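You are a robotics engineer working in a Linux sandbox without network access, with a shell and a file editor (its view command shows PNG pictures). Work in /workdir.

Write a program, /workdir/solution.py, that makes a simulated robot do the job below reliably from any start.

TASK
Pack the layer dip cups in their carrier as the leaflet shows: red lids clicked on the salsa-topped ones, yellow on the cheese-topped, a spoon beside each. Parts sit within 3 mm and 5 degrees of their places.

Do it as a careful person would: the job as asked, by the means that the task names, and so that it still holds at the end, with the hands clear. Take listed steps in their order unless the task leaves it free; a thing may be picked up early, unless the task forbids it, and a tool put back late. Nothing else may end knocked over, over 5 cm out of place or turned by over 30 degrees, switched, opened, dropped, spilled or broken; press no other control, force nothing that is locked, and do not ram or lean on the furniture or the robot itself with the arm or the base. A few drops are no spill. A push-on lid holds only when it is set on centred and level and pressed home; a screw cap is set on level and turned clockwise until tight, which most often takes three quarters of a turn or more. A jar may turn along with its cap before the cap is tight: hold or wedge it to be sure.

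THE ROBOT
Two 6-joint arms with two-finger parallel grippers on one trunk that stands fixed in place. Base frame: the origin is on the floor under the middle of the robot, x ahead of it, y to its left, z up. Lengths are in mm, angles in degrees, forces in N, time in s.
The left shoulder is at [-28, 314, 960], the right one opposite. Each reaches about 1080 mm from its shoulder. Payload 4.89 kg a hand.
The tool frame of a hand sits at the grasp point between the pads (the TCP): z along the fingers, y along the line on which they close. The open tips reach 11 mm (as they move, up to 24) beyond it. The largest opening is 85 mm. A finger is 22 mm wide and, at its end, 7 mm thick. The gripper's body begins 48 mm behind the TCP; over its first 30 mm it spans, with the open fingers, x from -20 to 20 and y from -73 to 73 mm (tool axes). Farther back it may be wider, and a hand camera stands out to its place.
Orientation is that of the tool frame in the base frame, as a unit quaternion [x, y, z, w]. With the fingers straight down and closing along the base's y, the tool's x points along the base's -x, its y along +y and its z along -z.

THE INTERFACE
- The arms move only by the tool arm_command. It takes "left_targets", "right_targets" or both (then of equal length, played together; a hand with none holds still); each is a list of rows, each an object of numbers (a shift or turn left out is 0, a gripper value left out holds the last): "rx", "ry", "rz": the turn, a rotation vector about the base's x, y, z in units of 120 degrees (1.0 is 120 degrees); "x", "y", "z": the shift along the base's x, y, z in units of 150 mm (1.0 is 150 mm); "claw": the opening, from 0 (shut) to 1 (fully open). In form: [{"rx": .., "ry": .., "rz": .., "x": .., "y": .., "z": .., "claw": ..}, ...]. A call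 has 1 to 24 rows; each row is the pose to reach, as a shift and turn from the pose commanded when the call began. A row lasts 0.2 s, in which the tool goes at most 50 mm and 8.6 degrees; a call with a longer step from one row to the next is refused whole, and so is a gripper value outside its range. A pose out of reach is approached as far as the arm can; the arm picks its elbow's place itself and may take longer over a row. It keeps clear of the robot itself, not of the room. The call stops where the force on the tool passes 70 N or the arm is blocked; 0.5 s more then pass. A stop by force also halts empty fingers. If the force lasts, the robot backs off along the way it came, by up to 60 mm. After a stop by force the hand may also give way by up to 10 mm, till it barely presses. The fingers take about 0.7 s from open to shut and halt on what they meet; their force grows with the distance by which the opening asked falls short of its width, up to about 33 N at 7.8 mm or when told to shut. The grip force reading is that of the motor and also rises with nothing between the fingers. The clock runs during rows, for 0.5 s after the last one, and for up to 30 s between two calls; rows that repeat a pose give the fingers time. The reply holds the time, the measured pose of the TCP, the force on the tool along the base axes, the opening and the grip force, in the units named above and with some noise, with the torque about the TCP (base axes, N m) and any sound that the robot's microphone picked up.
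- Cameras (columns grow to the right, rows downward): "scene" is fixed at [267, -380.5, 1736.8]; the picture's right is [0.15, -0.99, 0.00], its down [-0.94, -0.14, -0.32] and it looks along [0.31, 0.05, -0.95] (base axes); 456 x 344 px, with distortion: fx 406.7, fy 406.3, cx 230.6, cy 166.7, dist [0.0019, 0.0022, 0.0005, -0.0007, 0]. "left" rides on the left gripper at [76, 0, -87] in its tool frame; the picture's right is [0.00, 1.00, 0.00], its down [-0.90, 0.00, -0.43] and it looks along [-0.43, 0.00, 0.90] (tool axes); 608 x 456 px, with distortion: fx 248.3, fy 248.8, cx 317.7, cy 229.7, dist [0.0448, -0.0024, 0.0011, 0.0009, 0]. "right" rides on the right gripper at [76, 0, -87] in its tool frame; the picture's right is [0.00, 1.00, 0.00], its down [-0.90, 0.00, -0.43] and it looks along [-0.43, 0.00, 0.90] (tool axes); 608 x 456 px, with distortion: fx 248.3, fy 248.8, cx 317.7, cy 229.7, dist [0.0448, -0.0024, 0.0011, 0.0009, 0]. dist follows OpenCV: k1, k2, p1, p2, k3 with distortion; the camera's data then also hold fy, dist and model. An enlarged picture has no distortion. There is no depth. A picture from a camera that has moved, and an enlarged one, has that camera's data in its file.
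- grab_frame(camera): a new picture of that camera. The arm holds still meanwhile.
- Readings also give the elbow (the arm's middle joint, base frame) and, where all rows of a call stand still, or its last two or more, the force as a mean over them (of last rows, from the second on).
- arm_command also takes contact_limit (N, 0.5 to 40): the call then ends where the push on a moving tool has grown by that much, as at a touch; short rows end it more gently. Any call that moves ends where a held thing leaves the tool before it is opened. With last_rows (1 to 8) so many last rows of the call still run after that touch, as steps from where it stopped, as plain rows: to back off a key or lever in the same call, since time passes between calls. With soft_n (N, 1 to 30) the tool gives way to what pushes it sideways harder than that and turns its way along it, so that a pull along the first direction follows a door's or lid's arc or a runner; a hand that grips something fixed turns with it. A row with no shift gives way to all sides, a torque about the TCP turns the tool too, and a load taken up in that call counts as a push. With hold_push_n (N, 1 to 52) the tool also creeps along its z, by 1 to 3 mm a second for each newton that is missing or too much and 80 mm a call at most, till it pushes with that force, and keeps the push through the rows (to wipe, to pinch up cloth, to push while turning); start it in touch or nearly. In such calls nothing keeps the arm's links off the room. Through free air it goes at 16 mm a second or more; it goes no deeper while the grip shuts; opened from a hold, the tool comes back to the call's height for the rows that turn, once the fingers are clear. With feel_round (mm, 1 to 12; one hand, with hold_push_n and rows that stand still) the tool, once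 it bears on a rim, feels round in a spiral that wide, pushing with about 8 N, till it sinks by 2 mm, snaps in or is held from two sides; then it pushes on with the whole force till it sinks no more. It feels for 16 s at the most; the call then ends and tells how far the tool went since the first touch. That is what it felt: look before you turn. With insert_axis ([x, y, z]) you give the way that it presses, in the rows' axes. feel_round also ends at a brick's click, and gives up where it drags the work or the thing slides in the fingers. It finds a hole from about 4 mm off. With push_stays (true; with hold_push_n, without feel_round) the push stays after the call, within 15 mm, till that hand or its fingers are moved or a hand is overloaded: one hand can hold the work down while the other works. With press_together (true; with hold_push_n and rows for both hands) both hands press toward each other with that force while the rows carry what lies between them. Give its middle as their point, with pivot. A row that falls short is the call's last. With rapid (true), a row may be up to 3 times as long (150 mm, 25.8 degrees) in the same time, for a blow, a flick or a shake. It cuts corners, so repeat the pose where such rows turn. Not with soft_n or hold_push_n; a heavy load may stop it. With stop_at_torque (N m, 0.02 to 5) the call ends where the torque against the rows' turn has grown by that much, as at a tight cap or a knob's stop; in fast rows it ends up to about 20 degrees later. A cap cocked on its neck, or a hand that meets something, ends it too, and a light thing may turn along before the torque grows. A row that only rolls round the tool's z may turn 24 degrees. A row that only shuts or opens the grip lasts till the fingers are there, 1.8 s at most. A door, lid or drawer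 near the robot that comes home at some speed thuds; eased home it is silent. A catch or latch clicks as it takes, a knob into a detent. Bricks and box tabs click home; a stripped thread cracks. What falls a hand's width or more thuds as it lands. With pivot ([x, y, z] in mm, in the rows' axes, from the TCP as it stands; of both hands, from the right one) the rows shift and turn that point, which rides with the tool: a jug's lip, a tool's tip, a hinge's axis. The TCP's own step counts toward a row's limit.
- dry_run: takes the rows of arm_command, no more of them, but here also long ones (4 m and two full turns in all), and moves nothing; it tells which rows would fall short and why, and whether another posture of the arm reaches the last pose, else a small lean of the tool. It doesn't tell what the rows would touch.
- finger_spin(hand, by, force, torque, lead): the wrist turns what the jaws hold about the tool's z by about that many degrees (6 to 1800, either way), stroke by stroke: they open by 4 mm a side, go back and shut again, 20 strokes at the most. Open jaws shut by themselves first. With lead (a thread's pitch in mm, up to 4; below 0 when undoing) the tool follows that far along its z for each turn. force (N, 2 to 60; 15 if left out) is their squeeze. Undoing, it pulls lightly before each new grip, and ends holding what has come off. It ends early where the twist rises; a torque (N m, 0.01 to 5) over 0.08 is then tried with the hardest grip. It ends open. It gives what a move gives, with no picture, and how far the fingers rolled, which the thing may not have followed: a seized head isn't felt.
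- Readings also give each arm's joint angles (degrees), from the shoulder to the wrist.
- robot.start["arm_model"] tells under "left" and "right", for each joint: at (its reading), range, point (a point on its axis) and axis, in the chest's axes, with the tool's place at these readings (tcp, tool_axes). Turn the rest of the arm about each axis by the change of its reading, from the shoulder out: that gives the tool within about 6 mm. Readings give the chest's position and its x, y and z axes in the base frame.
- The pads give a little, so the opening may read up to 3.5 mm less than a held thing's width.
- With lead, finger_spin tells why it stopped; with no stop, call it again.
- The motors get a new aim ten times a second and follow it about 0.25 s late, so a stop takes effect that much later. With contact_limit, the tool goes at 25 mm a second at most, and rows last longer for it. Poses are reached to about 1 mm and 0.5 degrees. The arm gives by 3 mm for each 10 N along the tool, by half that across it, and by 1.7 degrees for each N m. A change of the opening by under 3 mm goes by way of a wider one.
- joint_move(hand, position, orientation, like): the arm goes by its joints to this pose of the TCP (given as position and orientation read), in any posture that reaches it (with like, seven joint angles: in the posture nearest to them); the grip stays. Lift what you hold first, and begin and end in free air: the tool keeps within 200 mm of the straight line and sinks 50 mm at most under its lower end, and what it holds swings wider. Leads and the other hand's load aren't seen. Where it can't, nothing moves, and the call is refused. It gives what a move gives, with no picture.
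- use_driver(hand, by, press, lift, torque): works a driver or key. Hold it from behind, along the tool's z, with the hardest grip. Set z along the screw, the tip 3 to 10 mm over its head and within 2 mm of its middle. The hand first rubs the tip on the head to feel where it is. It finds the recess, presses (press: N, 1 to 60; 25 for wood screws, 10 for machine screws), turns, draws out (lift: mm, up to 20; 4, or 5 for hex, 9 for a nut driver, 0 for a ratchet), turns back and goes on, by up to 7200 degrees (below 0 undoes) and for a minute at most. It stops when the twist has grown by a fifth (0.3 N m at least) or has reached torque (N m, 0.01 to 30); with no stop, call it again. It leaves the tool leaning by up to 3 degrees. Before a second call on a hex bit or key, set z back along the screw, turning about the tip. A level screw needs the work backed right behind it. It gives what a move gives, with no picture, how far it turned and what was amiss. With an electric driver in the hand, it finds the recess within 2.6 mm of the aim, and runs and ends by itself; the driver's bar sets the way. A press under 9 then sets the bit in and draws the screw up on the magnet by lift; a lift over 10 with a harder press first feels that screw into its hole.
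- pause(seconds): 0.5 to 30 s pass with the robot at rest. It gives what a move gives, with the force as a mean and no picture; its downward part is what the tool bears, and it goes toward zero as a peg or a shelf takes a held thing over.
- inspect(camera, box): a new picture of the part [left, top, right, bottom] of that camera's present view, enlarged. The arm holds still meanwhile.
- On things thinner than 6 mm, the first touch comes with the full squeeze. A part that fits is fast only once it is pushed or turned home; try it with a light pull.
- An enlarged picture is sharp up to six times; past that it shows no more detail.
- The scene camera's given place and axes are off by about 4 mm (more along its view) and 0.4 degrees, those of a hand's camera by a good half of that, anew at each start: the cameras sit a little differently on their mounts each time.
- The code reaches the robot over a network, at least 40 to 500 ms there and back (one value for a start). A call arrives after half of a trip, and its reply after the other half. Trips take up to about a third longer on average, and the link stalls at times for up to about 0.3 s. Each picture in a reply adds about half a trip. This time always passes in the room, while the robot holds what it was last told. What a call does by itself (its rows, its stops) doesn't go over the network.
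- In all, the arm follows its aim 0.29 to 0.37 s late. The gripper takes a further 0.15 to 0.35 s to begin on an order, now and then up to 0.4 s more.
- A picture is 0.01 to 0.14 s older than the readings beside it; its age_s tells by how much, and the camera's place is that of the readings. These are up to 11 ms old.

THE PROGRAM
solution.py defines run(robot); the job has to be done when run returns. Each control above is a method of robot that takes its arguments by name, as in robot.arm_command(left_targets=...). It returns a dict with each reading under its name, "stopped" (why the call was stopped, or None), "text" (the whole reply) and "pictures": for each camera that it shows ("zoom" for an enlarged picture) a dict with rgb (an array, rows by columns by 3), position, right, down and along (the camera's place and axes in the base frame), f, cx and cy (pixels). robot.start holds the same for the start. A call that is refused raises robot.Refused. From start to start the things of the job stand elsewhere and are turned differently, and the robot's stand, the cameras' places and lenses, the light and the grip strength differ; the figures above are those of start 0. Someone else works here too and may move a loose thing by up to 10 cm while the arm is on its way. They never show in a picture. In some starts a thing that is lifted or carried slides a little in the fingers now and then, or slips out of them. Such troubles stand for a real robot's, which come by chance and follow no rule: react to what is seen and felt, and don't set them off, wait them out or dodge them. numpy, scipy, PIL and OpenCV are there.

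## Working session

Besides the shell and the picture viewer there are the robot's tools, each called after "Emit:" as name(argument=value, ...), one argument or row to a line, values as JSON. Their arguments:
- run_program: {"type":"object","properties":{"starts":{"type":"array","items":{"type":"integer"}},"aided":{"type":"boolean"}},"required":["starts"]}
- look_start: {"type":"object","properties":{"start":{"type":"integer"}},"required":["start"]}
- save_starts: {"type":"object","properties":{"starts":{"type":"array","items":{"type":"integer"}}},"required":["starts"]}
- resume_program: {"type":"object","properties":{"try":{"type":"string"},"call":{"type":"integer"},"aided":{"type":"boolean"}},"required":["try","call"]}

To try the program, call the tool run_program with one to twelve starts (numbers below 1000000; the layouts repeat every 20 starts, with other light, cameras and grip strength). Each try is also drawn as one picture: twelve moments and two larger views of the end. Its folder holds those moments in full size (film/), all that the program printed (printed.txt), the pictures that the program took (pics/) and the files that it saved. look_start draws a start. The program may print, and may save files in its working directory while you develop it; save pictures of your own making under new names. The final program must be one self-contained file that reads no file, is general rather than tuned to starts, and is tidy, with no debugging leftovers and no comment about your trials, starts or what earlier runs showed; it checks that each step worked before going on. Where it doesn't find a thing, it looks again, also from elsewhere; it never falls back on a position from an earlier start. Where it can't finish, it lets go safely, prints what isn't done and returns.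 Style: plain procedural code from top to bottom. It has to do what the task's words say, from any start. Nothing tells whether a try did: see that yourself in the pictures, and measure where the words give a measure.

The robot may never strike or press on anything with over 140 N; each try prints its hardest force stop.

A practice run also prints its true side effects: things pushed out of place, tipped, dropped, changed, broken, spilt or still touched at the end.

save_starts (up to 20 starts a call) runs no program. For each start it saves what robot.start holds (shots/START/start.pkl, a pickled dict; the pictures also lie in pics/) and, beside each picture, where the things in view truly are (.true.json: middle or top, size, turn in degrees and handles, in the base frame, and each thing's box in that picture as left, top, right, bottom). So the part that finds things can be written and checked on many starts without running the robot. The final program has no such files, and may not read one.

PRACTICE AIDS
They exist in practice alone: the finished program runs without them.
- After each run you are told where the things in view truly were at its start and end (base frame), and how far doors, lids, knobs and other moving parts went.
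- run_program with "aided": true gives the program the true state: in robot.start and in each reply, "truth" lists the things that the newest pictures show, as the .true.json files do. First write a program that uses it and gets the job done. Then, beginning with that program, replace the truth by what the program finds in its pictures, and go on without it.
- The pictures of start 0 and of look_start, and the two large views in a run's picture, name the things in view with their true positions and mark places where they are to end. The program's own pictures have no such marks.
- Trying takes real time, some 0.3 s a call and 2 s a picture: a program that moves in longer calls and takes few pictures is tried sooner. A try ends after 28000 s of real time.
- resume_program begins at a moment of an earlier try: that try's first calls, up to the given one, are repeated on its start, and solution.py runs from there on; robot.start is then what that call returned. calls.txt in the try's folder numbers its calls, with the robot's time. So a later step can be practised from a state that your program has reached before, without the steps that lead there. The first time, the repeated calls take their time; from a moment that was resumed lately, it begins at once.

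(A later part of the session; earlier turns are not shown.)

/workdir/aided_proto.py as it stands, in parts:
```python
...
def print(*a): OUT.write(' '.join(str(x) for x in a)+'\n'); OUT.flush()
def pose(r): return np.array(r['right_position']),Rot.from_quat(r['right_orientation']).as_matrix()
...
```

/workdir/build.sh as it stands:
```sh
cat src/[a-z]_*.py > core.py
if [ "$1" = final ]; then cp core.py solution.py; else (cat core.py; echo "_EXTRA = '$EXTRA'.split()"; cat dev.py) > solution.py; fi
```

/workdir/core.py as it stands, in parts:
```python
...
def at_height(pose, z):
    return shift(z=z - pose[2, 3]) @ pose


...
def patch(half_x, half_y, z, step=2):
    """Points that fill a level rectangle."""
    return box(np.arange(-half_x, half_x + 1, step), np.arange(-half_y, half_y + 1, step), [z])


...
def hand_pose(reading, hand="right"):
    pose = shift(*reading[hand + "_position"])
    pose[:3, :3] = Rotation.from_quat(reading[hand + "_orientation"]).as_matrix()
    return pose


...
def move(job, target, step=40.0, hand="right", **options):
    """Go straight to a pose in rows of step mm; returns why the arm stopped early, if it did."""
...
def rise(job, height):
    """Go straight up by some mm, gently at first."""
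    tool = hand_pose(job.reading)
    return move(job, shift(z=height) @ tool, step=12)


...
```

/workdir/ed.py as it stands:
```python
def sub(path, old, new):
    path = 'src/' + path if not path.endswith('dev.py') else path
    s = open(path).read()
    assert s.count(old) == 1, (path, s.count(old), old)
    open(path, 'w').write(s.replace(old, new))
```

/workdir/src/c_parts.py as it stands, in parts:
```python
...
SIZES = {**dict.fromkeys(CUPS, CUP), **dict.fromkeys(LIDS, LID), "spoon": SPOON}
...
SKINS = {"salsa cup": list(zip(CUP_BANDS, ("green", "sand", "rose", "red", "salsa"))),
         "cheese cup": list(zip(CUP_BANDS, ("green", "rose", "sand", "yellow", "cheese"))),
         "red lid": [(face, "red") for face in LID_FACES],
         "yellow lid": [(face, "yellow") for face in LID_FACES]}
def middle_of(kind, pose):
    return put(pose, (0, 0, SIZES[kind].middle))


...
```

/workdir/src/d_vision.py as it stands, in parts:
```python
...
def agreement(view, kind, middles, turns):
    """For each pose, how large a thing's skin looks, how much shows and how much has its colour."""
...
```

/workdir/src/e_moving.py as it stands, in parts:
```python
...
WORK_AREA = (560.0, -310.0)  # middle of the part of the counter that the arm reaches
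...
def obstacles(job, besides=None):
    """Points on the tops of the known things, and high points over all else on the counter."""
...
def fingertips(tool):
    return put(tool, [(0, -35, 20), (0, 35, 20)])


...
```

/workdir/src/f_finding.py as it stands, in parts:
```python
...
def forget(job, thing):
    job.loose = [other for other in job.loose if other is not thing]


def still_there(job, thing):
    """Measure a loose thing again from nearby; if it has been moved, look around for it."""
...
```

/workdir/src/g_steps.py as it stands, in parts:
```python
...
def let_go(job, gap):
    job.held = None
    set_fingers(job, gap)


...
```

```bash
cd /workdir && cat src/e_moving.py src/f_finding.py
```

```text
# ---------------------------------------------------------------------------- moving

DOWN = turn(y=180)
TRAVEL_HEIGHT = 210.0  # of the tool point over the counter
SLANT = 45  # the most that the hand leans
WORK_AREA = (560.0, -310.0)  # middle of the part of the counter that the arm reaches


class Stuck(Exception):
    """A step cannot be finished; the text says why."""


class Missing(Stuck):
    """A thing shows from none of the overviews."""


def hand_pose(reading, hand="right"):
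    pose = shift(*reading[hand + "_position"])
    pose[:3, :3] = Rotation.from_quat(reading[hand + "_orientation"]).as_matrix()
    return pose


def row(start, end, share=1.0):
    numbers = np.r_[(end - start)[:3, 3] / 150, turn_between(start, end) / 120] * share
    return dict(zip(("x", "y", "z", "rx", "ry", "rz"), numbers.tolist()))


def move(job, target, step=40.0, hand="right", **options):
    """Go straight to a pose in rows of step mm; returns why the arm stopped early, if it did."""
    start = hand_pose(job.reading, hand)
    count = 1 + int(max(norm((target - start)[:3, 3]) / step,
                        norm(turn_between(start, target)) / 8))
    for done in range(0, count, 23):
        rows = [row(start, target, k / count) for k in range(1, min(23, count - done) + 1)]
        job.reading = job.robot.arm_command(**{hand + "_targets": rows + rows[-1:]}, **options)
        if job.reading["stopped"]:
            break
    return job.reading["stopped"]


def settle(job, goal, held, tolerance):
    """Bring a pose that rides with the tool to a goal, to within a level tolerance."""
    move(job, goal @ inv(held), step=5, contact_limit=4)
    for _ in range(6):
        tool = hand_pose(job.reading)
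        miss = (goal - tool @ held)[:3, 3]
        if norm(miss[:2]) < tolerance or job.reading["stopped"]:
            break
        move(job, shift(*miss) @ tool, step=5, contact_limit=4)


def set_fingers(job, gap):
    job.reading = job.robot.arm_command(right_targets=[{"claw": gap / 85}])


def route(job, target):
    """Poses that lead up to the travel height and on to the place over a target."""
    ends = hand_pose(job.reading), target
    height = job.counter + TRAVEL_HEIGHT + 30 * (max(lean(pose) for pose in ends) > 38)
    return [at_height(pose, max(pose[2, 3], height)) for pose in ends]


def travel(job, target):
    for pose in route(job, target):
        if np.abs(pose - hand_pose(job.reading)).max() > 0.01:
            stopped = move(job, pose, step=25 if job.held else 40)
            if stopped:
                raise Stuck(stopped)


def rise(job, height):
    """Go straight up by some mm, gently at first."""
    tool = hand_pose(job.reading)
    return move(job, shift(z=height) @ tool, step=12)


def wrist_housing(job, tool):
    """Points along the axis of the wrist's housing, which stands out to the right."""
    wrist = put(tool, (0, 0, -242))
    x, y = (wrist - job.shoulder)[:2]
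    swing = np.arctan2(y, x) - np.arcsin(min(134 / np.hypot(x, y), 1))
    left = np.array([-np.sin(swing), np.cos(swing), 0])
    link = np.cross(tool[:3, 2], left)
    return wrist - 100 * link / norm(link) - np.outer(np.linspace(0, 187, 5), left)


def in_reach(job, target):
    """Whether the arm can go to a tool pose from above, with its wrist clear of the wall."""
    near, *_, far = wrist_housing(job, target)
    if abs(heading(target)) > 150 or far[1] - 0.24 * abs(far[0] - near[0]) < job.wall + 25:
        return False
    rows = [row(hand_pose(job.reading), pose) for pose in route(job, target) + [target]]
    return "every row is in reach" in job.robot.dry_run(right_targets=rows)["text"]


def obstacles(job, besides=None):
    """Points on the tops of the known things, and high points over all else on the counter."""
    known = [put(job.carrier, TOPS["carrier"])]
    known += [put(job.carrier @ thing.pose, TOPS[thing.kind]) for thing in job.packed]
    known += [put(thing.pose, TOPS[thing.kind]) for thing in job.loose if thing is not besides]
    taken = ~job.clear & (job.grid[..., 0] > job.front)
    taken = cv2.morphologyEx(taken.astype(np.uint8), cv2.MORPH_OPEN, np.ones((4, 4)))
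    unknown = job.grid[::2, ::2][taken[::2, ::2] > 0] + (0, 0, TRAVEL_HEIGHT)
    return np.concatenate(known + [unknown])


def fingertips(tool):
    return put(tool, [(0, -35, 20), (0, 35, 20)])


def crowding(job, tools, gap, besides):
    """For each tool pose, a measure of how near the hand and the wrist come to other things.

    A pose that the fingers could not get to before counts as crowded too.
    """
    camera, wrist = ((55, 100), (-25, 25), (-115, -80)), ((-35, 35), (-35, 35), (-240, -110))
    hand = np.concatenate([box(*(np.linspace(*edge, 3) for edge in edges))
                           for edges in hand_boxes(gap) + [camera, wrist]])
    tops, sums = obstacles(job, besides), []
    for tool in tools:
        housing = wrist_housing(job, tool)[:, None] + box((-30, 30), (-30, 30), [-35])
        points = np.r_[put(tool, hand), housing.reshape(-1, 3)]
        low, high = points.min(axis=0) - 18, points.max(axis=0) + (18, 18, np.inf)
        near = tops[np.all((tops > low) & (tops < high), axis=1)]
        level, above = cdist(points[:, :2], near[:, :2]), points[:, 2:] - near[:, 2]
        room = np.hypot(level, np.maximum(above, 0)).min(axis=1, initial=np.inf)
        room = np.minimum(room, points[:, 1] - job.wall)
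        bumps = [cdist(fingertips(tool), tips).min(axis=1).max() < 12 for tips in job.bumps]
        sums.append(np.sum(np.maximum(1 - room / 18, 0) ** 2) + 10 * sum(bumps))
    return np.array(sums)


def choose(job, tools, gap, besides=None, then=None):
    """Of these tool poses, one in reach that leaves the hand most room and leans least.

    then is a pose, in the tool's frame, that the hand has to be able to take afterward.
    """
    stages = [np.eye(4)] if then is None else [np.eye(4), then]
    costs = [0.1 * lean(tool) + 0.003 * abs(heading(tool) - 30) for tool in tools]
    for stage in stages:
        costs = costs + crowding(job, [tool @ stage for tool in tools], gap, besides)
    for index in np.argsort(costs):
        if all(in_reach(job, tools[index] @ stage) for stage in stages):
            return tools[index]
    raise Stuck("it is out of reach")


def free_spots(job):
    """The places on the counter that have the most room around them."""
    spots = patch(200, 280, job.counter, 40) + (*WORK_AREA, 0)
    room = cdist(spots[:, :2], obstacles(job)[:, :2]).min(axis=1)
    room = np.minimum(room, spots[:, 0] - job.front)
    best = np.argsort(-room)[:8]
    return spots[best[room[best] > min(50, room.max() - 1)]]


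# ---------------------------------------------------------------------------- finding

COUNTER_HEIGHT = 740.0  # roughly; it is measured before the work begins
OVERVIEWS = [shift(345, -290, 1290) @ turn(y=-9) @ DOWN,
             shift(560, -250, 1200) @ turn(y=15) @ DOWN,
             shift(480, -80, 1220) @ turn(z=-25) @ turn(y=-5) @ DOWN,
             shift(680, -200, 1180) @ turn(z=60) @ turn(y=20) @ DOWN]
LEVEL = (4, 4, 0, 0, 0, 0)  # freedom of a round thing that stands on the counter
LEVEL_TURNING = (5, 5, 0, 0, 0, 3)


def balance_white(job, view, points):
    """Take the most common colour at these points of the counter as neutral."""
    pixels = project(view.lens, view.camera, points)[None]
    colours = sample(view.rgb, pixels)[sample(view.hidden, pixels, 1) == 0] + 0.01
    tints = np.log(colours) @ np.array([[1, -1, 0], [0, -1, 1], [0, 0.2, 0]]).T
    alike = cdist(tints, tints) < 0.04
    colour = np.median(colours[alike[np.argmax(alike.sum(axis=1))]], axis=0)
    job.white = job.white * colour
    view.rgb /= colour


def carrier_body(job):
    return put(job.carrier, box((-112, 112), (-84, 84), (-CARRIER_HEIGHT, 0)))


def without_contents(job, view):
    """A view with the packed and the held things left out."""
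    bodies = [body(thing.kind, job.carrier @ thing.pose) for thing in job.packed]
    if job.held:
        bodies.append(body(job.held.kind, view.tool @ job.held.pose))
    return without(view, bodies, 2.5)


def find_carrier(job):
    """Look for the carrier from one overview after another; returns the view that shows it."""
    for overview in OVERVIEWS:
        travel(job, shift(*overview[:3, 3]) @ level_with(job, overview))
        view = look(job)
        if job.carrier is None:
            balance_white(job, view, patch(240, 240, job.counter, 10) + (*WORK_AREA, 0))
            yaws = np.arange(-180, 180, 5)
        else:
            yaws = heading(job.carrier) + np.arange(-80, 81, 5)
        top = shift(*WORK_AREA, job.counter + CARRIER_HEIGHT)
        for guess in search(view, "carrier", top, 360, yaws):
            pose, share = fit(look_closely(job, guess[:3, 3], 190), "carrier", [guess],
                              LEVEL_TURNING, 10)
            if share > 0.3:
                job.carrier = pose
                return view
    raise Missing("the carrier is not to be seen")


def level_with(job, overview):
    """The tool's orientation for an overview; a hand that holds something keeps its own."""
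    pose = hand_pose(job.reading) if job.held else overview
    return shift(*-pose[:3, 3]) @ pose


def check_carrier(job, view):
    """Measure the carrier again in a view; False if it is no longer about where it was."""
    pose, share = fit(without_contents(job, view), "carrier", [job.carrier], LEVEL_TURNING, 5)
    if share > 0.55:
        job.carrier = pose
    return share > 0.55


def note_counter(job, view):
    """Mark where a view shows the counter bare, and find the wall and the front edge by it."""
    job.clear |= colour_map(view, job.grid)[0]["counter"]
    row, column = np.round((job.carrier[:2, 3] - job.grid[0, 0, :2]) / CELL).astype(int)
    span = int(200 / CELL)
    across = job.clear[max(row - span, 0):row + span, :column].mean(axis=0)
    along = job.clear[:row, max(column - span, 0):column + span].mean(axis=1)
    job.wall = job.grid[0, np.flatnonzero(np.r_[True, across < 0.12])[-1], 1]
    job.front = job.grid[np.argmax(along > 0.6), 0, 0] + 10


def calibrate(job):
    """Measure the camera's error on its mount, and the counter's height, on the carrier."""
    views = []
    for yaw, tilt, distance in ((0, 15, 360), (0, -10, 340), (75, 10, 340), (-75, 10, 340),
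                                (-20, 5, 300)):
        sight = turn(z=yaw) @ turn(y=tilt) @ DOWN @ job.mount @ turn(x=7)
        camera = shift(*(job.carrier - sight)[:3, 3]) @ sight @ shift(z=-distance)
        tool = camera @ turn(x=-7) @ inv(job.mount)
        if in_reach(job, tool):
            travel(job, tool)
            note_counter(job, look(job))
            views.append(look_closely(job, job.carrier[:3, 3], 150))
    if len(views) < 3:
        return False
    pose, share, error = fit_pose(views, OUTLINES["carrier"], job.carrier, (5, 5, 8, 0, 0, 3), 8, 3)
    if share > 0.8:
        job.carrier, job.camera_error = pose, job.camera_error @ error
        job.counter = pose[2, 3] - CARRIER_HEIGHT
    return share > 0.8


def spoons_in(view, rack):
    """The rack's slots over which a view shows a spoon."""
    slots = []
    for x in RACK_SLOTS:
        grids = [level_grid(*put(rack, (x, 0, z)), 6) for z in (30, 45, 60, 70)]
        if all(colour_map(view, grid)[0]["teal"].any() for grid in grids):
            slots.append(x)
    return slots


def fit_loose(job, view, kind, guess, reach):
    """The pose of a thing on the counter near a guess, or None if a view does not show it."""
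    if kind == "rack":
        guess = at_height(guess, job.counter + RACK_HEIGHT)
        starts = [guess @ shift(x) for x in (0, 15, -15, 30, -30, 45, -45)]
        pose, share = fit(view, kind, starts, LEVEL_TURNING, reach, 0.9)
        corners = project(view.lens, view.camera, put(pose, OUTLINES[kind][0][0]))
        whole = np.all((corners > 0) & (corners < view.rgb.shape[1::-1]))
        return pose if whole and share > 0.78 else None
    pose, share = fit(view, kind, [at_height(guess, job.counter)], LEVEL, reach)
    return pose if share > 0.52 and (kind in CUPS or shows_top(view, pose)) else None


def fit_fallen(job, view, kind, around, half, leniency=0.0):
    """The pose of a cup or lid within half mm of a pose, however it lies; None if none shows.

    The things that are listed already are left out.
    """
    known = [put(job.carrier, points) for points, _ in OUTLINES["carrier"][1:3]]
    known += [body(thing.kind, thing.pose) for thing in job.loose
              if thing.kind in SKINS and thing.pose is not around]
    known += [body(thing.kind, job.carrier @ thing.pose) for thing in job.packed]
    view = without(view, known, 2.5)
    near = job.clear & (norm(job.grid[..., :2] - around[:2, 3], axis=2) < half)
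    cells = []
    for height in (10, 25, 50, 80):
        grid = job.grid + (0, 0, height)
        masks = colour_map(view, grid)[0]
        cells += list(grid[near & (masks[SKINS[kind][0][1]] | masks[SKINS[kind][-2][1]])])
    if len(cells) < 40:
        return None
    chance = np.random.default_rng(0)
    guesses = np.c_[chance.choice(cells, 4000), chance.uniform(0, (360, 180), (4000, 2))]
    (*middle, yaw, tip), share = match_skin(job, view, kind, guesses)
    if share < SIZES[kind].likeness - leniency or middle[0] < job.front:
        return None
    yaws = [heading(around)] * 2 if tip in (0, 180) else [yaw, yaw + 180]
    sides = [tipped_pose(kind, middle, *angles) for angles in zip(yaws, (tip, 180 - tip))]
    if kind in CUPS:
        return sides[0]
    facing, away = sorted(sides, key=lambda pose: pose[:3, 2] @ (middle - view.camera[:3, 3]))
    return facing if shows_top(view, facing) else away


def note_loose(job, view, around, half):
    """List the cups, the lids and the rack that a view shows within half mm of a pose."""
    view = without(without_contents(job, view), [carrier_body(job)], 0)
    for kind in CUPS + LIDS + ("rack",):
        is_rack = kind == "rack"
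        level = at_height(around, job.counter + RACK_HEIGHT * is_rack)
        for guess in search(view, kind, level, half, np.arange(-180, 0, 5) if is_rack else (0,)):
            pose = fit_loose(job, view, kind, guess, 10)
            if pose is not None:
                job.loose = [thing for thing in job.loose if apart(thing.pose, pose) > 40
                             and not thing.kind == kind == "rack"]
                job.loose.append(SimpleNamespace(kind=kind, pose=pose, fallen=False))
                job.clear |= footprint(job, put(pose, TOPS[kind]))


def note_things(job, view, around, half, wanted):
    """List the loose things that a view shows near a pose, and a fallen one of a wanted kind."""
    note_loose(job, view, around, half)
    pose = fit_fallen(job, view, wanted, around, 1.5 * half) if wanted in SKINS else None
    if pose is not None:
        job.loose.append(SimpleNamespace(kind=wanted, pose=pose, fallen=True))


def footprint(job, points):
    """The cells of the counter's map under and just around a thing."""
    cells = np.round((points[:, :2] - job.grid[0, 0, :2]) / CELL).astype(np.int32)
    hull = cv2.convexHull(cells[:, ::-1].copy())
    mask = cv2.fillConvexPoly(np.zeros(job.clear.shape, np.uint8), hull, 1)
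    return cv2.dilate(mask, np.ones((9, 9))) > 0


def survey(job, overview, wanted=None):
    """Look over the work area from one overview, piece by piece."""
    travel(job, overview)
    note_counter(job, look(job))
    for x, y, z in box((-230, 0, 230), (-200, 0, 200), [job.counter]) + (*WORK_AREA, 0):
        note_things(job, look_closely(job, (x, y, z), 210), shift(x, y, z), 210, wanted)


def find_loose(job, kind):
    """A loose thing of a kind, looked for from one overview after another if none is known."""
    for overview in [None] + OVERVIEWS:
        if overview is not None:
            survey(job, overview, kind)
        things = [thing for thing in job.loose if thing.kind == kind]
        if things:
            hand = hand_pose(job.reading)
            return min(things, key=lambda thing: (thing.fallen, apart(thing.pose, hand)))
    raise Missing(f"no {kind} is to be seen")


def look_around(job, kind, pose):
    """Go up, and list anew what lies near the pose that a thing had."""
    travel(job, hand_pose(job.reading))
    note_things(job, look(job), pose, 150, kind)


def forget(job, thing):
    job.loose = [other for other in job.loose if other is not thing]


def still_there(job, thing):
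    """Measure a loose thing again from nearby; if it has been moved, look around for it."""
    kind, before = thing.kind, thing.pose
    height, half = (20, 120) if kind == "rack" else (SIZES[kind].face, 72)
    view = look_closely(job, put(before, (0, 0, height)), half)
    pose = fit_loose(job, view, kind, before, 6) if tipping(before) < 1 else None
    thing.fallen = pose is None
    if thing.fallen and kind in SKINS:
        pose = fit_fallen(job, view, kind, before, 80, leniency=0.08)
    if pose is None:
        forget(job, thing)
        look_around(job, kind, before)
        return False
    thing.pose, thing.view = pose, view
    return norm(turn_between(before, pose)) < 20 and (apart(before, pose) < 20 or kind == "rack")


def get_ready(job):
    """Park the left hand, then find the carrier, the camera's error and the loose things."""
    left = hand_pose(job.reading, "left")
    for pose in (at_height(left, 1130), shift(400, 330, 1130) @ DOWN):
        if move(job, pose, hand="left"):
            raise Stuck("the left arm cannot move aside")
    for _ in range(3):
        view = find_carrier(job)
        balance_white(job, view, put(job.carrier, frame(140, 112, -CARRIER_HEIGHT)))
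        job.clear |= footprint(job, carrier_body(job))
        note_counter(job, view)
        if calibrate(job):
            survey(job, OVERVIEWS[0])
            return
    raise Stuck("the carrier cannot be measured")
```

```bash
cd /workdir && cat src/g_steps.py dev.py
```

```text
# ---------------------------------------------------------------------------- picking up

ATTEMPTS = 12
YAWS, TILTS = range(-90, 121, 15), (0, 12, -12, 24, -24, 35, SLANT)


def holding(job):
    least, most = SIZES[job.held.kind].width
    return least < job.reading["right_finger_gap"] < most


def empty_handed(job):
    return job.reading["right_finger_gap"] < 1


def let_go(job, gap):
    job.held = None
    set_fingers(job, gap)


def close_in(job, thing, tool, gap):
    """Bring the open fingers to a tool pose at a loose thing; False if it is not there."""
    grip = inv(thing.pose) @ tool
    travel(job, tool)
    set_fingers(job, gap)
    for height in (40, 0):
        if not still_there(job, thing):
            return False
        goal = shift(z=height) @ thing.pose @ grip
        settle(job, at_height(goal, hand_pose(job.reading)[2, 3]), np.eye(4), 2.0)
        if move(job, goal, step=5, contact_limit=4):
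            job.bumps.append(fingertips(thing.pose @ grip))
            look_around(job, thing.kind, thing.pose)
            return False
    if not (thing.fallen or still_there(job, thing)):
        return False
    settle(job, thing.pose @ grip, np.eye(4), 0.8)
    return True


def take(job, kind, pose):
    """Shut the fingers on the thing at this pose and lift it; False if it is not held then."""
    set_fingers(job, 0)
    tool = hand_pose(job.reading)
    job.held = SimpleNamespace(kind=kind, pose=inv(tool) @ pose, origin=pose)
    job.held.pose[1, 3] = 0
    if holding(job) and not rise(job, 45) and holding(job):
        return True
    if not empty_handed(job):
        move(job, tool, step=3, contact_limit=3)
    let_go(job, SIZES[kind].loose)
    return False


def grips(kind, pose, yaws, tilts, lower_by=0):
    """Tool poses that grip a cup or lid across, with the fingertips clear of what it lies on."""
    size, floor = SIZES[kind], body(kind, pose)[:, 2].min()
    point = shift(*put(pose, (0, 0, size.hold - lower_by)))
    tools = []
    for yaw in yaws:
        for tilt in tilts:
            tips = point @ turn(z=yaw) @ turn(y=tilt) @ DOWN @ shift(z=size.depth)
            lowest = floor + 2 + 11 * np.sin(np.radians(abs(tilt)))
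            tools.append(at_height(tips, max(tips[2, 3], lowest)) @ shift(z=-20))
    return tools


def choose_grip(job, thing, gap):
    """A grip on a cup or lid; one that has to be turned far is taken aslant if there is room."""
    kind, pose, is_level = thing.kind, thing.pose, lean(thing.pose) < 1
    if tipping(pose) > SLANT:
        tools = grips(kind, pose, YAWS if is_level else [heading(pose)], [SLANT])
        for tool, crowded in zip(tools, crowding(job, tools, gap, thing)):
            if crowded < 0.5 and in_reach(job, tool):
                return tool
    yaws = YAWS if is_level else [heading(pose), heading(pose) + 180]
    tools = grips(kind, pose, yaws, TILTS)
    if kind in CUPS and lean(pose) > 75:
        tools += grips(kind, pose, yaws, TILTS[:5], 22) + grips(kind, pose, yaws, TILTS[:5], 44)
    return choose(job, tools, gap, thing)


def set_down(job, goal):
    """Lower the held thing to a pose till it touches, and let it go."""
    if not empty_handed(job):
        tool = goal @ inv(job.held.pose)
        travel(job, tool)
        move(job, shift(z=-3) @ tool, step=3, contact_limit=3)
    let_go(job, SIZES[job.held.kind].wide)


def set_right(job):
    """Turn the held cup or lid as far toward upright as the grip allows, onto a free spot."""
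    kind, size, to_tool = job.held.kind, SIZES[job.held.kind], inv(job.held.pose)
    rest = min(size.rests, key=lambda tip: max(tipping(turn(y=tip) @ to_tool @ DOWN), SLANT + 3))
    resting = tipped_pose(kind, (0, 0, 0), 0, rest)
    resting = shift(z=-body(kind, resting)[:, 2].min()) @ resting
    next_grip = grips(kind, resting, [0], [SLANT if rest else 0])[0]
    tools = [shift(*spot) @ turn(z=yaw) @ resting @ to_tool
             for spot in free_spots(job) for yaw in range(0, 360, 20)]
    tool = choose(job, tools, size.wide, then=inv(resting @ to_tool) @ next_grip)
    goal = tool @ job.held.pose
    set_down(job, goal)
    job.loose.append(SimpleNamespace(kind=kind, pose=goal, fallen=rest > 0))
    rise(job, 40)


def fetch_round(job, kind):
    """Pick up an upright cup or lid; a fallen one is set right instead, to be fetched again."""
    thing = find_loose(job, kind)
    gap = SIZES[kind].loose if thing.fallen else SIZES[kind].wide
    tool = choose_grip(job, thing, gap)
    if lean(thing.pose) < 1:
        middle, tip = middle_of(kind, thing.pose), tipping(thing.pose)
        thing.pose = tipped_pose(kind, middle, heading(tool), tip)
    if not (close_in(job, thing, tool, gap) and take(job, kind, thing.pose)):
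        return False
    forget(job, thing)
    if thing.fallen:
        set_right(job)
    return job.held is not None


def leaning(pose):
    """Poses that a spoon can have in a slot, from its upright pose there."""
    return [pose @ shift(z=12) @ turn(y=angle) @ shift(z=-12) for angle in (3, -3, 0)]


def fetch_spoon(job, kind):
    """Pick a spoon out of the rack by its bowl."""
    rack = find_loose(job, "rack")
    over = rack.pose @ shift(z=100) @ turn(z=90 if abs(heading(rack.pose) + 90) < 90 else -90)
    travel(job, choose(job, [over @ turn(y=tilt) @ DOWN for tilt in TILTS], SPOON.wide, rack))
    if not still_there(job, rack):
        return False
    slots = spoons_in(rack.view, rack.pose)
    if not slots:
        raise Stuck("no spoon is left in the rack")
    place = shift(slots[0], 0, -RACK_DEPTH)
    bowl = shift(*put(rack.pose @ place, (0, 0, 88))) @ turn(z=heading(over))
    tool = choose(job, [bowl @ turn(y=tilt) @ DOWN for tilt in TILTS[:5]], SPOON.wide, rack)
    travel(job, tool)
    view = look_closely(job, put(rack.pose @ place, (0, 0, 70)), 55)
    facings = [place @ turn(z=yaw) for yaw in (0, 180)]
    shares = [fit(view, kind, leaning(rack.pose @ facing), (1, 1, 0, 2, 2, 0), 3)[1]
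              for facing in facings]
    if not close_in(job, rack, tool, SPOON.wide):
        return False
    return take(job, kind, rack.pose @ facings[np.argmax(shares)])


# ---------------------------------------------------------------------------- packing


def find_tip(view, spoon):
    """A held spoon's pose, shifted to where a view shows its handle end; None if it does not."""
    side = np.sign(put(inv(spoon), view.camera[:3, 3])[1])
    across, along = np.arange(-5, 5.1, 0.2), np.arange(-15, 30, 0.2)
    pixels = project(view.lens, view.camera, put(spoon, box(across, side * along, [0])))
    rgb = sample(view.rgb, pixels.reshape(len(across), -1, 2))
    teal = rgb @ TEAL[0] > 0.03 * (rgb.mean(axis=2) + 0.2)
    rows = np.flatnonzero(teal.sum(axis=0) >= 7)
    if len(rows) < 15 or rows[-1] == len(along) - 1:
        return None
    middle = np.mean(across[np.nonzero(teal[:, rows[-15:]])[0]])
    return spoon @ shift(middle, side * (along[rows[-1]] - 3.6))


def measure_held(job):
    """See how the held thing sits in the fingers, as it may have slid; returns the view."""
    if not holding(job):
        raise Stuck("it slipped out of the fingers")
    kind, pose = job.held.kind, hand_pose(job.reading) @ job.held.pose
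    if kind == "spoon":
        view = look_closely(job, pose[:3, 3], 60)
        pose = find_tip(view, pose)
    else:
        view = look_closely(job, put(pose, (0, 0, SIZES[kind].face)), 65)
        view.hidden[:] = 0
        starts = [pose @ shift(x, 0, z) for z in (0, -7, -14, -21) for x in (0, -7, 7)]
        tilt = 5 if kind in CUPS else 1.5
        pose, share = fit(view, kind, starts, (5, 3, 6, tilt, tilt, 0), 6)
        if share < 0.6:
            raise Stuck("it has slid in the fingers")
    if pose is not None:
        job.held.pose = inv(view.tool) @ pose
    return view


def bring_over(job, place, yaws, height):
    """Carry the held thing to some mm over its place, given in the carrier's frame.

    Returns the place, turned by the one of these yaws that suits the hand.
    """
    for _ in range(3):
        tools = [job.carrier @ place @ turn(z=yaw) @ inv(job.held.pose) for yaw in yaws]
        tool = choose(job, tools, SIZES[job.held.kind].loose)
        turned = inv(job.carrier) @ tool @ job.held.pose
        travel(job, tool)
        if check_carrier(job, look_closely(job, put(job.carrier, place[:3, 3] / 2), 150)):
            hover = job.carrier @ turned @ shift(z=height + 20)
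            if move(job, hover @ inv(job.held.pose), step=5, contact_limit=4):
                raise Stuck("something is in the way")
            measure_held(job)
            settle(job, job.carrier @ turned @ shift(z=height), job.held.pose, 0.6)
            return turned
        find_carrier(job)
    raise Stuck("the carrier cannot be measured")


def lower(job, goal, step, force):
    """Lower the held thing till it bears with some force; returns its height over the goal."""
    tool = hand_pose(job.reading)
    drop = (tool @ job.held.pose - goal)[2, 3] + 3 + force / 3
    move(job, shift(z=-drop) @ tool, step=step, contact_limit=force)
    return (hand_pose(job.reading) @ job.held.pose - goal)[2, 3]


def feel_in(job, force):
    """Feel round on a rim till the held thing sinks in."""
    job.reading = job.robot.arm_command(right_targets=[{"z": 0.0}] * 2, hold_push_n=force,
                                        feel_round=4, insert_axis=[0.0, 0.0, -1.0])


def seat_cup(job, place):
    """Stand the held cup in its well; False if it does not reach the bottom."""
    place = bring_over(job, place, range(0, 360, 15), SOCKET_DEPTH + 6)
    return abs(lower(job, job.carrier @ place, 2, 3)) < 3


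def seat_lid(job, place):
    """Press the held lid on its cup; False if it does not click."""
    place = bring_over(job, place, range(0, 360, 15), CUP_HEIGHT - LID_SEAT + 4)
    lower(job, job.carrier @ place, 1, 15)
    if "snap" not in job.reading["text"]:
        feel_in(job, 20)
    return "snap" in job.reading["text"]


def seat_spoon(job, place):
    """Slide the held spoon's handle into its slot; False if it stays on the rim."""
    place = bring_over(job, place, [0], SOCKET_DEPTH + 4)
    for attempt in range(4):
        check_carrier(job, measure_held(job))
        settle(job, job.carrier @ place @ shift(z=SOCKET_DEPTH + 3), job.held.pose, 0.35)
        height = lower(job, job.carrier @ place, 1.5, 2.5)
        if height > SOCKET_DEPTH - 6 and attempt > 1:
            feel_in(job, 5)
            height = lower(job, job.carrier @ place, 1.5, 2.5)
        if height < SOCKET_DEPTH - 6:
            return True
        job.held.pose = job.held.pose @ shift(z=SOCKET_DEPTH - height)
        rise(job, 6)
    return False


def check_packed(job, kind, place):
    """Rise from a thing that was let go and look at it; list it, and tell if it sits right."""
    thing = SimpleNamespace(kind=kind, pose=place)
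    job.packed.append(thing)
    for height in (65, 40, 40):
        rise(job, height)
        goal = job.carrier @ place
        view = look_closely(job, put(goal, (0, 0, SIZES[kind].face)), 110)
        starts, least = (leaning(goal), 0.3) if kind == "spoon" else ([goal], 0.5)
        pose, share = fit(view, kind, starts, (1.5, 1.5, 2, 2, 2, 0), 4)
        check_carrier(job, view)
        if share > least and lean(pose) < 5 and norm((pose - goal)[:3, 3]) < 3:
            thing.pose = inv(job.carrier) @ pose
            return True
    return False


def put_back(job):
    """Set what is still in the fingers down where it came from, and see where it is then."""
    kind, origin, count = job.held.kind, job.held.origin, len(job.loose)
    set_down(job, origin)
    look_around(job, kind, origin)
    if kind in SKINS and len(job.loose) == count:
        survey(job, OVERVIEWS[0], kind)


def pack(job, kind, place):
    """Bring a thing to its place in the carrier; returns what kept it from there, or None."""
    fetch = fetch_round if kind in SKINS else fetch_spoon
    seat = seat_cup if kind in CUPS else seat_lid if kind in LIDS else seat_spoon
    trouble = "it could not be picked up"
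    for _ in range(ATTEMPTS):
        try:
            if not (job.held or fetch(job, kind)):
                continue
            if not seat(job, place):
                rise(job, 30)
                raise Stuck("it would not go in")
            let_go(job, SIZES[kind].loose)
            if not check_packed(job, kind, place):
                print(f"Not done: a {kind} does not sit right in its place.")
            return None
        except Stuck as error:
            trouble = str(error)
            if isinstance(error, Missing):
                break
            if job.held and not (kind == "spoon" and holding(job)):
                put_back(job)
    if job.held:
        put_back(job)
    return trouble


def pack_all(job, orders):
    """Pack things in their order; one that fails is tried again once the others are away."""
    for kind, place in [order for order in orders if pack(job, *order)]:
        trouble = pack(job, kind, place)
        if trouble:
            print(f"Not done: a {kind} is not in its place, as {trouble}.")


def run(robot):
    start = robot.start
    picture = start["pictures"]["right"]
    grid = level_grid(*WORK_AREA, COUNTER_HEIGHT, 480)
    job = SimpleNamespace(
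        robot=robot, reading=start, picture=picture, white=np.full(3, 128.0),
        mount=inv(hand_pose(start)) @ given_camera_pose(picture), camera_error=np.eye(4),
        shoulder=np.add(start["chest position"], start["arm_model"]["right"]["point"][0]),
        counter=COUNTER_HEIGHT, grid=grid, clear=np.zeros(grid.shape[:2], bool),
        wall=None, front=None, carrier=None, loose=[], packed=[], bumps=[], held=None)
    try:
        get_ready(job)
        pack_all(job, [(CUPS[x > 0], shift(x, y, -SOCKET_DEPTH)) for x, y in WELLS])
        lids = []
        for cup in job.packed:
            x, y, _ = put(cup.pose, (0, 0, TOPPING_HEIGHT))
            lids.append((LIDS[CUPS.index(cup.kind)], shift(x, y, LID_SEAT - SOCKET_DEPTH)))
        if len(lids) < len(WELLS):
            print("Not done: a lid has no cup to go on.")
        pack_all(job, sorted(lids, key=lambda order: LIDS.index(order[0])))
        pack_all(job, [("spoon", shift(x, y, -SOCKET_DEPTH)) for x, y in SLOTS])
        travel(job, OVERVIEWS[1])
    except Stuck as error:
        print(f"Not done: the packing was given up, as {error}.")

# ---- development harness
import pickle, traceback, time as _time
np.set_printoptions(precision=1, suppress=True, linewidth=220)
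_OUT = open('out.txt', 'w'); _LOG = []; _S = dict(depth=0, truth=[], job=None)
def _say(*a):
    _OUT.write(f"{_S['job'].reading['time'] if _S['job'] else 0:6.1f} " + '  ' * _S['depth'] + ' '.join(str(x) for x in a) + '\n'); _OUT.flush()
_NM = {'salsa cup': ('hot dip cup', 34), 'cheese cup': ('mild dip cup', 34), 'red lid': ('red cup lid', 7), 'yellow lid': ('yellow cup lid', 7), 'spoon': ('tasting spoon', 49), 'handle': ('tasting spoon', 49), 'carrier': ('cup carrier', -16), 'rack': ('spoon rest', -12)}
def _vs(kind, pose):
    n, h = _NM[kind]; c = put(pose, (0, 0, h)); ts = [t for t in _S['truth'] if t['name'] == n]
    if not ts: return ''
    t = min(ts, key=lambda t: norm(c - t['centre']))
    return f"err {c - t['centre']} truetilt {t['tilt']}" + (f" dyaw {heading(pose) - t['yaw']:.0f}" if h in (49, -16, -12) else '')
def _show(x):
    if isinstance(x, np.ndarray) and x.shape == (4, 4):
        return f"<{x[:3, 3]} h{heading(x @ DOWN if x[2, 2] < 0 else x):.0f} l{lean(x):.1f}>"
    if isinstance(x, SimpleNamespace): return getattr(x, 'kind', '.')
    if isinstance(x, (list, range)): return '[..]'
    if isinstance(x, float): return f'{x:.2f}'
    return str(x)[:90]
def _wrap(name, enter=True):
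    f = globals()[name]
    def g(*a, **k):
        if a and hasattr(a[0], 'robot'): _S['job'] = a[0]
        if enter: _say(name, *[_show(x) for x in a[1:]])
        _S['depth'] += enter
        try: r = f(*a, **k)
        except Stuck as e:
            _say('STUCK', e); raise
        finally: _S['depth'] -= enter
        job = _S['job']
        if name == 'fit': _say('fit', a[1], _show(r[0]), f'share {r[1]:.2f}', _vs(a[1], r[0]), f'pic{len(_LOG) - 1}'); _LOG[-1].setdefault('fits', []).append((a[1], r[0], r[1], a[2], a[3], a[4]))
        elif name == 'note_counter': _say('wall', job.wall, 'front', job.front)
        elif name == 'settle': _say('settle miss', (a[1] - hand_pose(job.reading) @ a[2])[:3, 3])
        elif name == 'measure_held': _say('held', job.held.pose[:3, 3], turn_between(DOWN, job.held.pose), 'gap', job.reading['right_finger_gap'], _vs(job.held.kind, hand_pose(job.reading) @ job.held.pose), f'pic{len(_LOG) - 1}')
        elif name == 'holding':
            if not r: _say('NOTE not holding, gap', job.reading['right_finger_gap'], 'at', job.reading['right_position'])
        elif name == 'take': _say('->', r, 'gap', job.reading['right_finger_gap'])
        elif name == 'get_ready': _say('loose', [(t.kind, t.pose[:2, 3]) for t in job.loose], 'counter', job.counter, 'cam', job.camera_error[:3, 3]); _S['map'] = job.clear.copy()
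        elif r is not None and not isinstance(r, SimpleNamespace): _say('->' if enter else name, _show(r) if not isinstance(r, list) else r)
        return r
    globals()[name] = g
for _n in 'get_ready find_carrier calibrate survey pack fetch_round fetch_spoon close_in take seat_cup seat_lid seat_spoon check_packed put_back feel_in set_right look_around'.split(): _wrap(_n)
for _n in 'fit holding choose note_counter settle measure_held lower spoons_in'.split(): _wrap(_n, False)
_ms = match_skin
def match_skin(job, view, kind, guesses):
    g, sh = _ms(job, view, kind, guesses); P = tipped_pose(kind, g[:3], g[3], g[4])
    _say('skin', kind, g, f'share {sh:.2f}', _vs(kind, P), f'n{len(guesses)} pic{len(_LOG) - 1}'); _LOG[-1].setdefault('skins', []).append((kind, P, sh))
    return g, sh
if 'drop' in _EXTRA:
    _bo = bring_over; _done = set()
    def bring_over(job, place, yaws, height):
        key = (job.held.kind, tuple(np.sign(place[:2, 3]))); kind = job.held.kind
        if key not in _done and kind != 'spoon':
            _done.add(key); rg = np.random.default_rng(int(abs(job.carrier[0, 3] + job.white[0]) * 1000) + len(_done))
            tool = hand_pose(job.reading); to = put(job.carrier, place[:3, 3]) - tool[:3, 3]
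            f = rg.choice([0, 0, 0, .3]); h = rg.uniform(30, 90) if f == 0 else 130
            up = at_height(tool, job.counter + h + job.held.pose[2, 3]); rise(job, max(up[2, 3] - tool[2, 3], 0))
            for _ in range(8):
                t = shift(*(to * (f, f, 0))) @ up @ turn(y=rg.choice([-1, 1]) * (rg.uniform(15, 45) if kind in CUPS else rg.uniform(35, 60)))
                if lean(t) < 62 and crowding(job, [t], 60, None)[0] < .3 and in_reach(job, t): move(job, t); break
            _say('DROP', kind, f, _show(hand_pose(job.reading)))
            set_fingers(job, 85); set_fingers(job, 0)
            raise Stuck('dropped on purpose')
        return _bo(job, place, yaws, height)
class _Robot:
    def __init__(s, r): s.r = r; s.start = r.start; s.Refused = r.Refused
    def __getattr__(s, n):
        def g(**k):
            x = getattr(s.r, n)(**k)
            if x.get('pictures'):
                _S['truth'] = x.get('truth', []); job = _S['job']
                _LOG.append(dict(pic=list(x['pictures'].values())[0], read={a: b for a, b in job.reading.items() if a.startswith('right')}, truth=_S['truth'], white=job.white.copy(), camera_error=job.camera_error, mount=job.mount, counter=job.counter, carrier=job.carrier))
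            elif n != 'dry_run':
                for l in x['text'].split('\n'):
                    if l and not l.startswith(('left', 'right_', 'right joints', 'chest', 'time', 'truth')): _say('NOTE', l[:200], x.get('right_force'))
            return x
        return g
def _check(robot):
    T = robot.grab_frame(camera='right').get('truth')
    if not T: return
    c = [t for t in T if t['name'] == 'cup carrier']
    if not c: _say('CHECK no carrier'); return
    C = shift(*c[0]['centre']) @ turn(z=c[0]['yaw']); worst = 0; bad = []; tl = 0
    want = [('hot dip cup' if x < 0 else 'mild dip cup', x, y, 22) for x, y in WELLS] + [('red cup lid' if x < 0 else 'yellow cup lid', x, y, 55) for x, y in WELLS] + [('tasting spoon', x, y, 37) for x, y in SLOTS]
    for n, x, y, z in want[:8 if 'nospoon' in _EXTRA else 12]:
        ts = [t for t in T if t['name'] == n]; g = put(C, (x, y, z))
        if not ts: bad.append((n, 'unseen')); continue
        t = min(ts, key=lambda t: norm(g - t['centre'])); d = norm(g - t['centre']); worst = max(worst, d); tl = max(tl, t['tilt'])
        dy = abs((t['yaw'] - c[0]['yaw'] + 180) % 360 - 180) if 'spoon' in n else 0
        if d > 3 or t['tilt'] > 4 or dy > 4 or abs(g[2] - t['centre'][2]) > 1.1: bad.append((n, x, y, t['centre'] - g, t['tilt'], dy))
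    bad = [(t['name'], t['centre'], t['tilt']) for t in T if t['tilt'] > 10 and t['name'] in [w[0] for w in want]] + [b[:3] for b in bad]
    _say('CHECK', 'BAD' if bad else 'ok', f'worst {worst:.1f} tilt {tl}', bad); print('CHECK', 'BAD' if bad else 'ok', f'worst {worst:.1f} tilt {tl}', bad)
_run = run
if 'nospoon' in _EXTRA:
    _pa = pack_all
    def pack_all(job, orders):
        if orders and orders[0][0] != 'spoon': _pa(job, orders)
def run(robot):
    t = _time.process_time()
    try: _run(_Robot(robot))
    except Exception: _say(traceback.format_exc()); raise
    finally:
        _check(robot)
        _say('cpu', _time.process_time() - t, 'pics', len(_LOG))
        for e in _LOG: e['pic'] = {k: v for k, v in e['pic'].items()}
        pickle.dump((_LOG, _S.get('map')), open('log.pkl', 'wb'))
```

```bash
cd /workdir && cat ed.py ev.py tr.py && cp -r src src_017 && python - <<'EOF'
from ed import sub
sub('e_moving.py', '''    """The places on the counter that have the most room around them."""
    spots = patch(200, 280, job.counter, 40) + (*WORK_AREA, 0)
    room = cdist(spots[:, :2], obstacles(job)[:, :2]).min(axis=1)
    room = np.minimum(room, spots[:, 0] - job.front)
    best = np.argsort(-room)[:8]
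    return spots[best[room[best] > min(50, room.max() - 1)]]
''', '''    """The places on the counter that have room around them."""
    spots = patch(200, 280, job.counter, 35) + (*WORK_AREA, 0)
    room = cdist(spots[:, :2], obstacles(job)[:, :2]).min(axis=1)
    room = np.minimum(room, spots[:, 0] - job.front)
    return spots[room > min(48, room.max() - 10)]
''')
sub('g_steps.py', 'if crowded < 0.5 and in_reach', 'if crowded < 0.9 and in_reach')
sub('g_steps.py', '''    for height in (40, 0):
        if not still_there(job, thing):
            return False
''', '''    for height in (40, 0):
        if (height or not thing.fallen) and not still_there(job, thing):
            return False
''')
sub('g_steps.py', '''            job.bumps.append(fingertips(thing.pose @ grip))
''', '''            job.bumps.append(fingertips(thing.pose @ grip))
            forget(job, thing)
''')
sub('f_finding.py', '''def fit_fallen(job''', '''def shows(view, thing):
    """Whether a view shows a listed cup or lid where the list has it."""
    middle = middle_of(thing.kind, thing.pose)
    _, seen, agreeing = agreement(view, thing.kind, middle[None], thing.pose[None, :3, :3])
    return agreeing[0] > 0.5 * seen[0]


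def fit_fallen(job''')
sub('f_finding.py', '''              if thing.kind in SKINS and thing.pose is not around]''', '''              if thing.kind in SKINS and thing.pose is not around and shows(view, thing)]''')
EOF
cat sp2.py | head -40
```

```text
def sub(path, old, new):
    path = 'src/' + path if not path.endswith('dev.py') else path
    s = open(path).read()
    assert s.count(old) == 1, (path, s.count(old), old)
    open(path, 'w').write(s.replace(old, new))
import sys,re,glob
for d in sorted(sum([glob.glob(f'runs/{a}*') for a in sys.argv[1:]],[]),key=lambda s:(s[:8],int(s.split('start')[1].split('_')[0]))):
    try: L=open(d+'/out.txt').read().split('\n')
    except: continue
    ev=[];cur='';n=0;last=None
    for i,l in enumerate(L):
        t=l[:6].strip(); b=l[6:].strip()
        if b.startswith('pack '): n+=1; cur=f'#{n}'
        e=None
        if b.startswith('STUCK'): e=b[:60]
        elif b.startswith('NOTE') and 'snap' not in b and 'as much as was asked' not in b: e=re.sub(r'\(right hand\)|stopped in','',b[5:70])
        elif b.startswith('-> False'): e='F'+str((len(l)-len(l[6:].lstrip())-7)//2)+b[8:]
        elif b.startswith('survey') and n: e='survey'
        elif b.startswith('feel_in'): e='feel'
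        elif b.startswith('lower') and float(b.split()[1])>3: e='rim'
        elif b.startswith('held') and 'truetilt' in b:
            tt=float(re.search(r'truetilt (\S+)',b)[1]); er=[float(x) for x in re.search(r'err \[(.*?)\]',b)[1].split()]
            if tt>3 or max(map(abs,er))>2.5: e=f'HELD tilt{tt:.0f} {er} {b.split()[-1]}'
        elif b.startswith('fit') and 'truetilt' in b and 'spoon' not in b and 'rack' not in b and n:
            tt=float(re.search(r'truetilt (\S+)',b)[1]); sh=float(re.search(r'share (\S+)',b)[1])
            er=[float(x) for x in re.search(r'err \[(.*?)\]',b)[1].split()]
            if tt>3 and max(map(abs,er))<40: e=f'tilt{tt:.0f}'
            elif sh>.55 and max(map(abs,er))>2.5 and 'survey' not in ' '.join(ev[-3:]): e=f'ERR {b[4:14]} {er} {b.split()[-1]}'
        elif b.startswith('CHECK') or b.startswith('Traceback'): e=b[:28]
        if e and e!=last: ev.append(f'{cur}@{t[:-2]} {e}')
        if e: last=e
    print(d[5:],' | '.join(ev[:14]+(['...']+ev[-1:] if len(ev)>14 else [])))
import sys,re
run,a,b=sys.argv[1],float(sys.argv[2]),float(sys.argv[3]); out=[]
for l in open(f'runs/{run}/out.txt'):
    try: t=float(l[:6])
    except: print(l[:150],end=''); continue
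    s=l[6:].strip()
    if not a<=t<=b or s.startswith(('settle','fit carrier','wall','fit rack','-> ','choose','fetch_','seat_','put_back')): continue
    if s.startswith('fit') and ('-f' not in sys.argv): continue
    s=re.sub(r'stopped in row \d+ \(right hand\): the force on the tool changed.*got','touch',s)
    s=re.sub(r'(\d)\.\d?(?=[ \]>])',r'\1',s)
    s=re.sub(r'(salsa|cheese) cup|(red|yellow) lid|share|true|[<>]','',s).replace('[ ','[').replace(' ]',']')
    if s.startswith('pack'): s='\nPACK '+l[6:].strip()[5:16]
    if s.startswith('look_around'): s='around'
    out.append(f"{int(t)} "+re.sub(r' +',' ',s)[:100].replace('[ ','['))
print(' | '.join(out))
from sp import *
def wall_ok(job,t):
    near,*_,far=wrist_housing(job,t)
    return abs(heading(t))<=150 and far[1]-0.24*abs(far[0]-near[0])>=job.wall+25 and 450<norm(put(t,(0,0,-242))-job.shoulder)<830
for run,i,kind in (('017_start1',16,'salsa cup'),('017_start5',16,'salsa cup'),('017_start0',16,'salsa cup'),('017_start6',16,'salsa cup'),('017_start4',16,'salsa cup'),('017_start5',16,'red lid'),('017_start0',16,'red lid')):
    j,e=job_at(run,i); j.shoulder=np.array([-28,-180,960.])
    L,m=logs(run); T={}
    for x in L[:22]:
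        for t in x['truth']: T[tuple(t['centre'])]=t
    j2=job_of({**e,'truth':list(T.values())},m); j.loose=[l for l in j.loose if l.kind=='rack']+[l for l in j2.loose if kind in CUPS or l.kind in LIDS]
    j.loose.remove([l for l in j.loose if l.kind==kind][0])
    if kind in LIDS: j.packed=[SimpleNamespace(kind='salsa cup',pose=shift(x,y,-28)) for x,y in WELLS]
    spots=patch(200,280,j.counter,40)+(*WORK_AREA,0)
    room=np.minimum(cdist(spots[:,:2],obstacles(j)[:,:2]).min(axis=1),spots[:,0]-j.front); spots=spots[room>45]
    rest=85.2 if kind in CUPS else 90
    R=tipped_pose(kind,(0,0,0),0,rest); R=shift(z=-body(kind,R)[:,2].min())@R
    res=[];t0=time.time()
    for name,gs in (('next',[grips(kind,R,[0],[45])[0]]),('both',[grips(kind,R,[0],[45])[0],grips(kind,R,[0],[0 if kind in CUPS else -45])[0]])):
        c=[]
        for s in spots:
            for y in range(-140,141,20):
                ts=[shift(*s)@turn(z=y)@g for g in gs]
                if all(wall_ok(j,t) for t in ts): c.append((crowding(j,ts,64,None).sum(),s[0],s[1],y))
        c.sort(); res.append((name,len(c),sum(x[0]<.5 for x in c),np.round(c[:2],1).tolist()))
    print(run,kind,len(spots),res,round(time.time()-t0))
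```

```bash
cd /workdir && python - <<'EOF'
from ed import sub
sub('g_steps.py', '''def run(robot):''', '''def give_up(job):
    """Lower what is still in the fingers till it touches, let it go and take the hand away."""
    if job.held:
        move(job, at_height(hand_pose(job.reading), job.counter), step=5, contact_limit=3)
        let_go(job, SIZES[job.held.kind].loose)
    rise(job, 100)


def run(robot):''')
sub('g_steps.py', '''    except Stuck as error:
        print(f"Not done: the packing was given up, as {error}.")
''', '''    except (Stuck, robot.Refused) as error:
        give_up(job)
        print(f"Not done: the packing was given up, as {error}.")
''')
EOF
sh build.sh && python -c "import solution" && ls runs | tail -3
```

```text
017_start5
017_start6
018_start5
```

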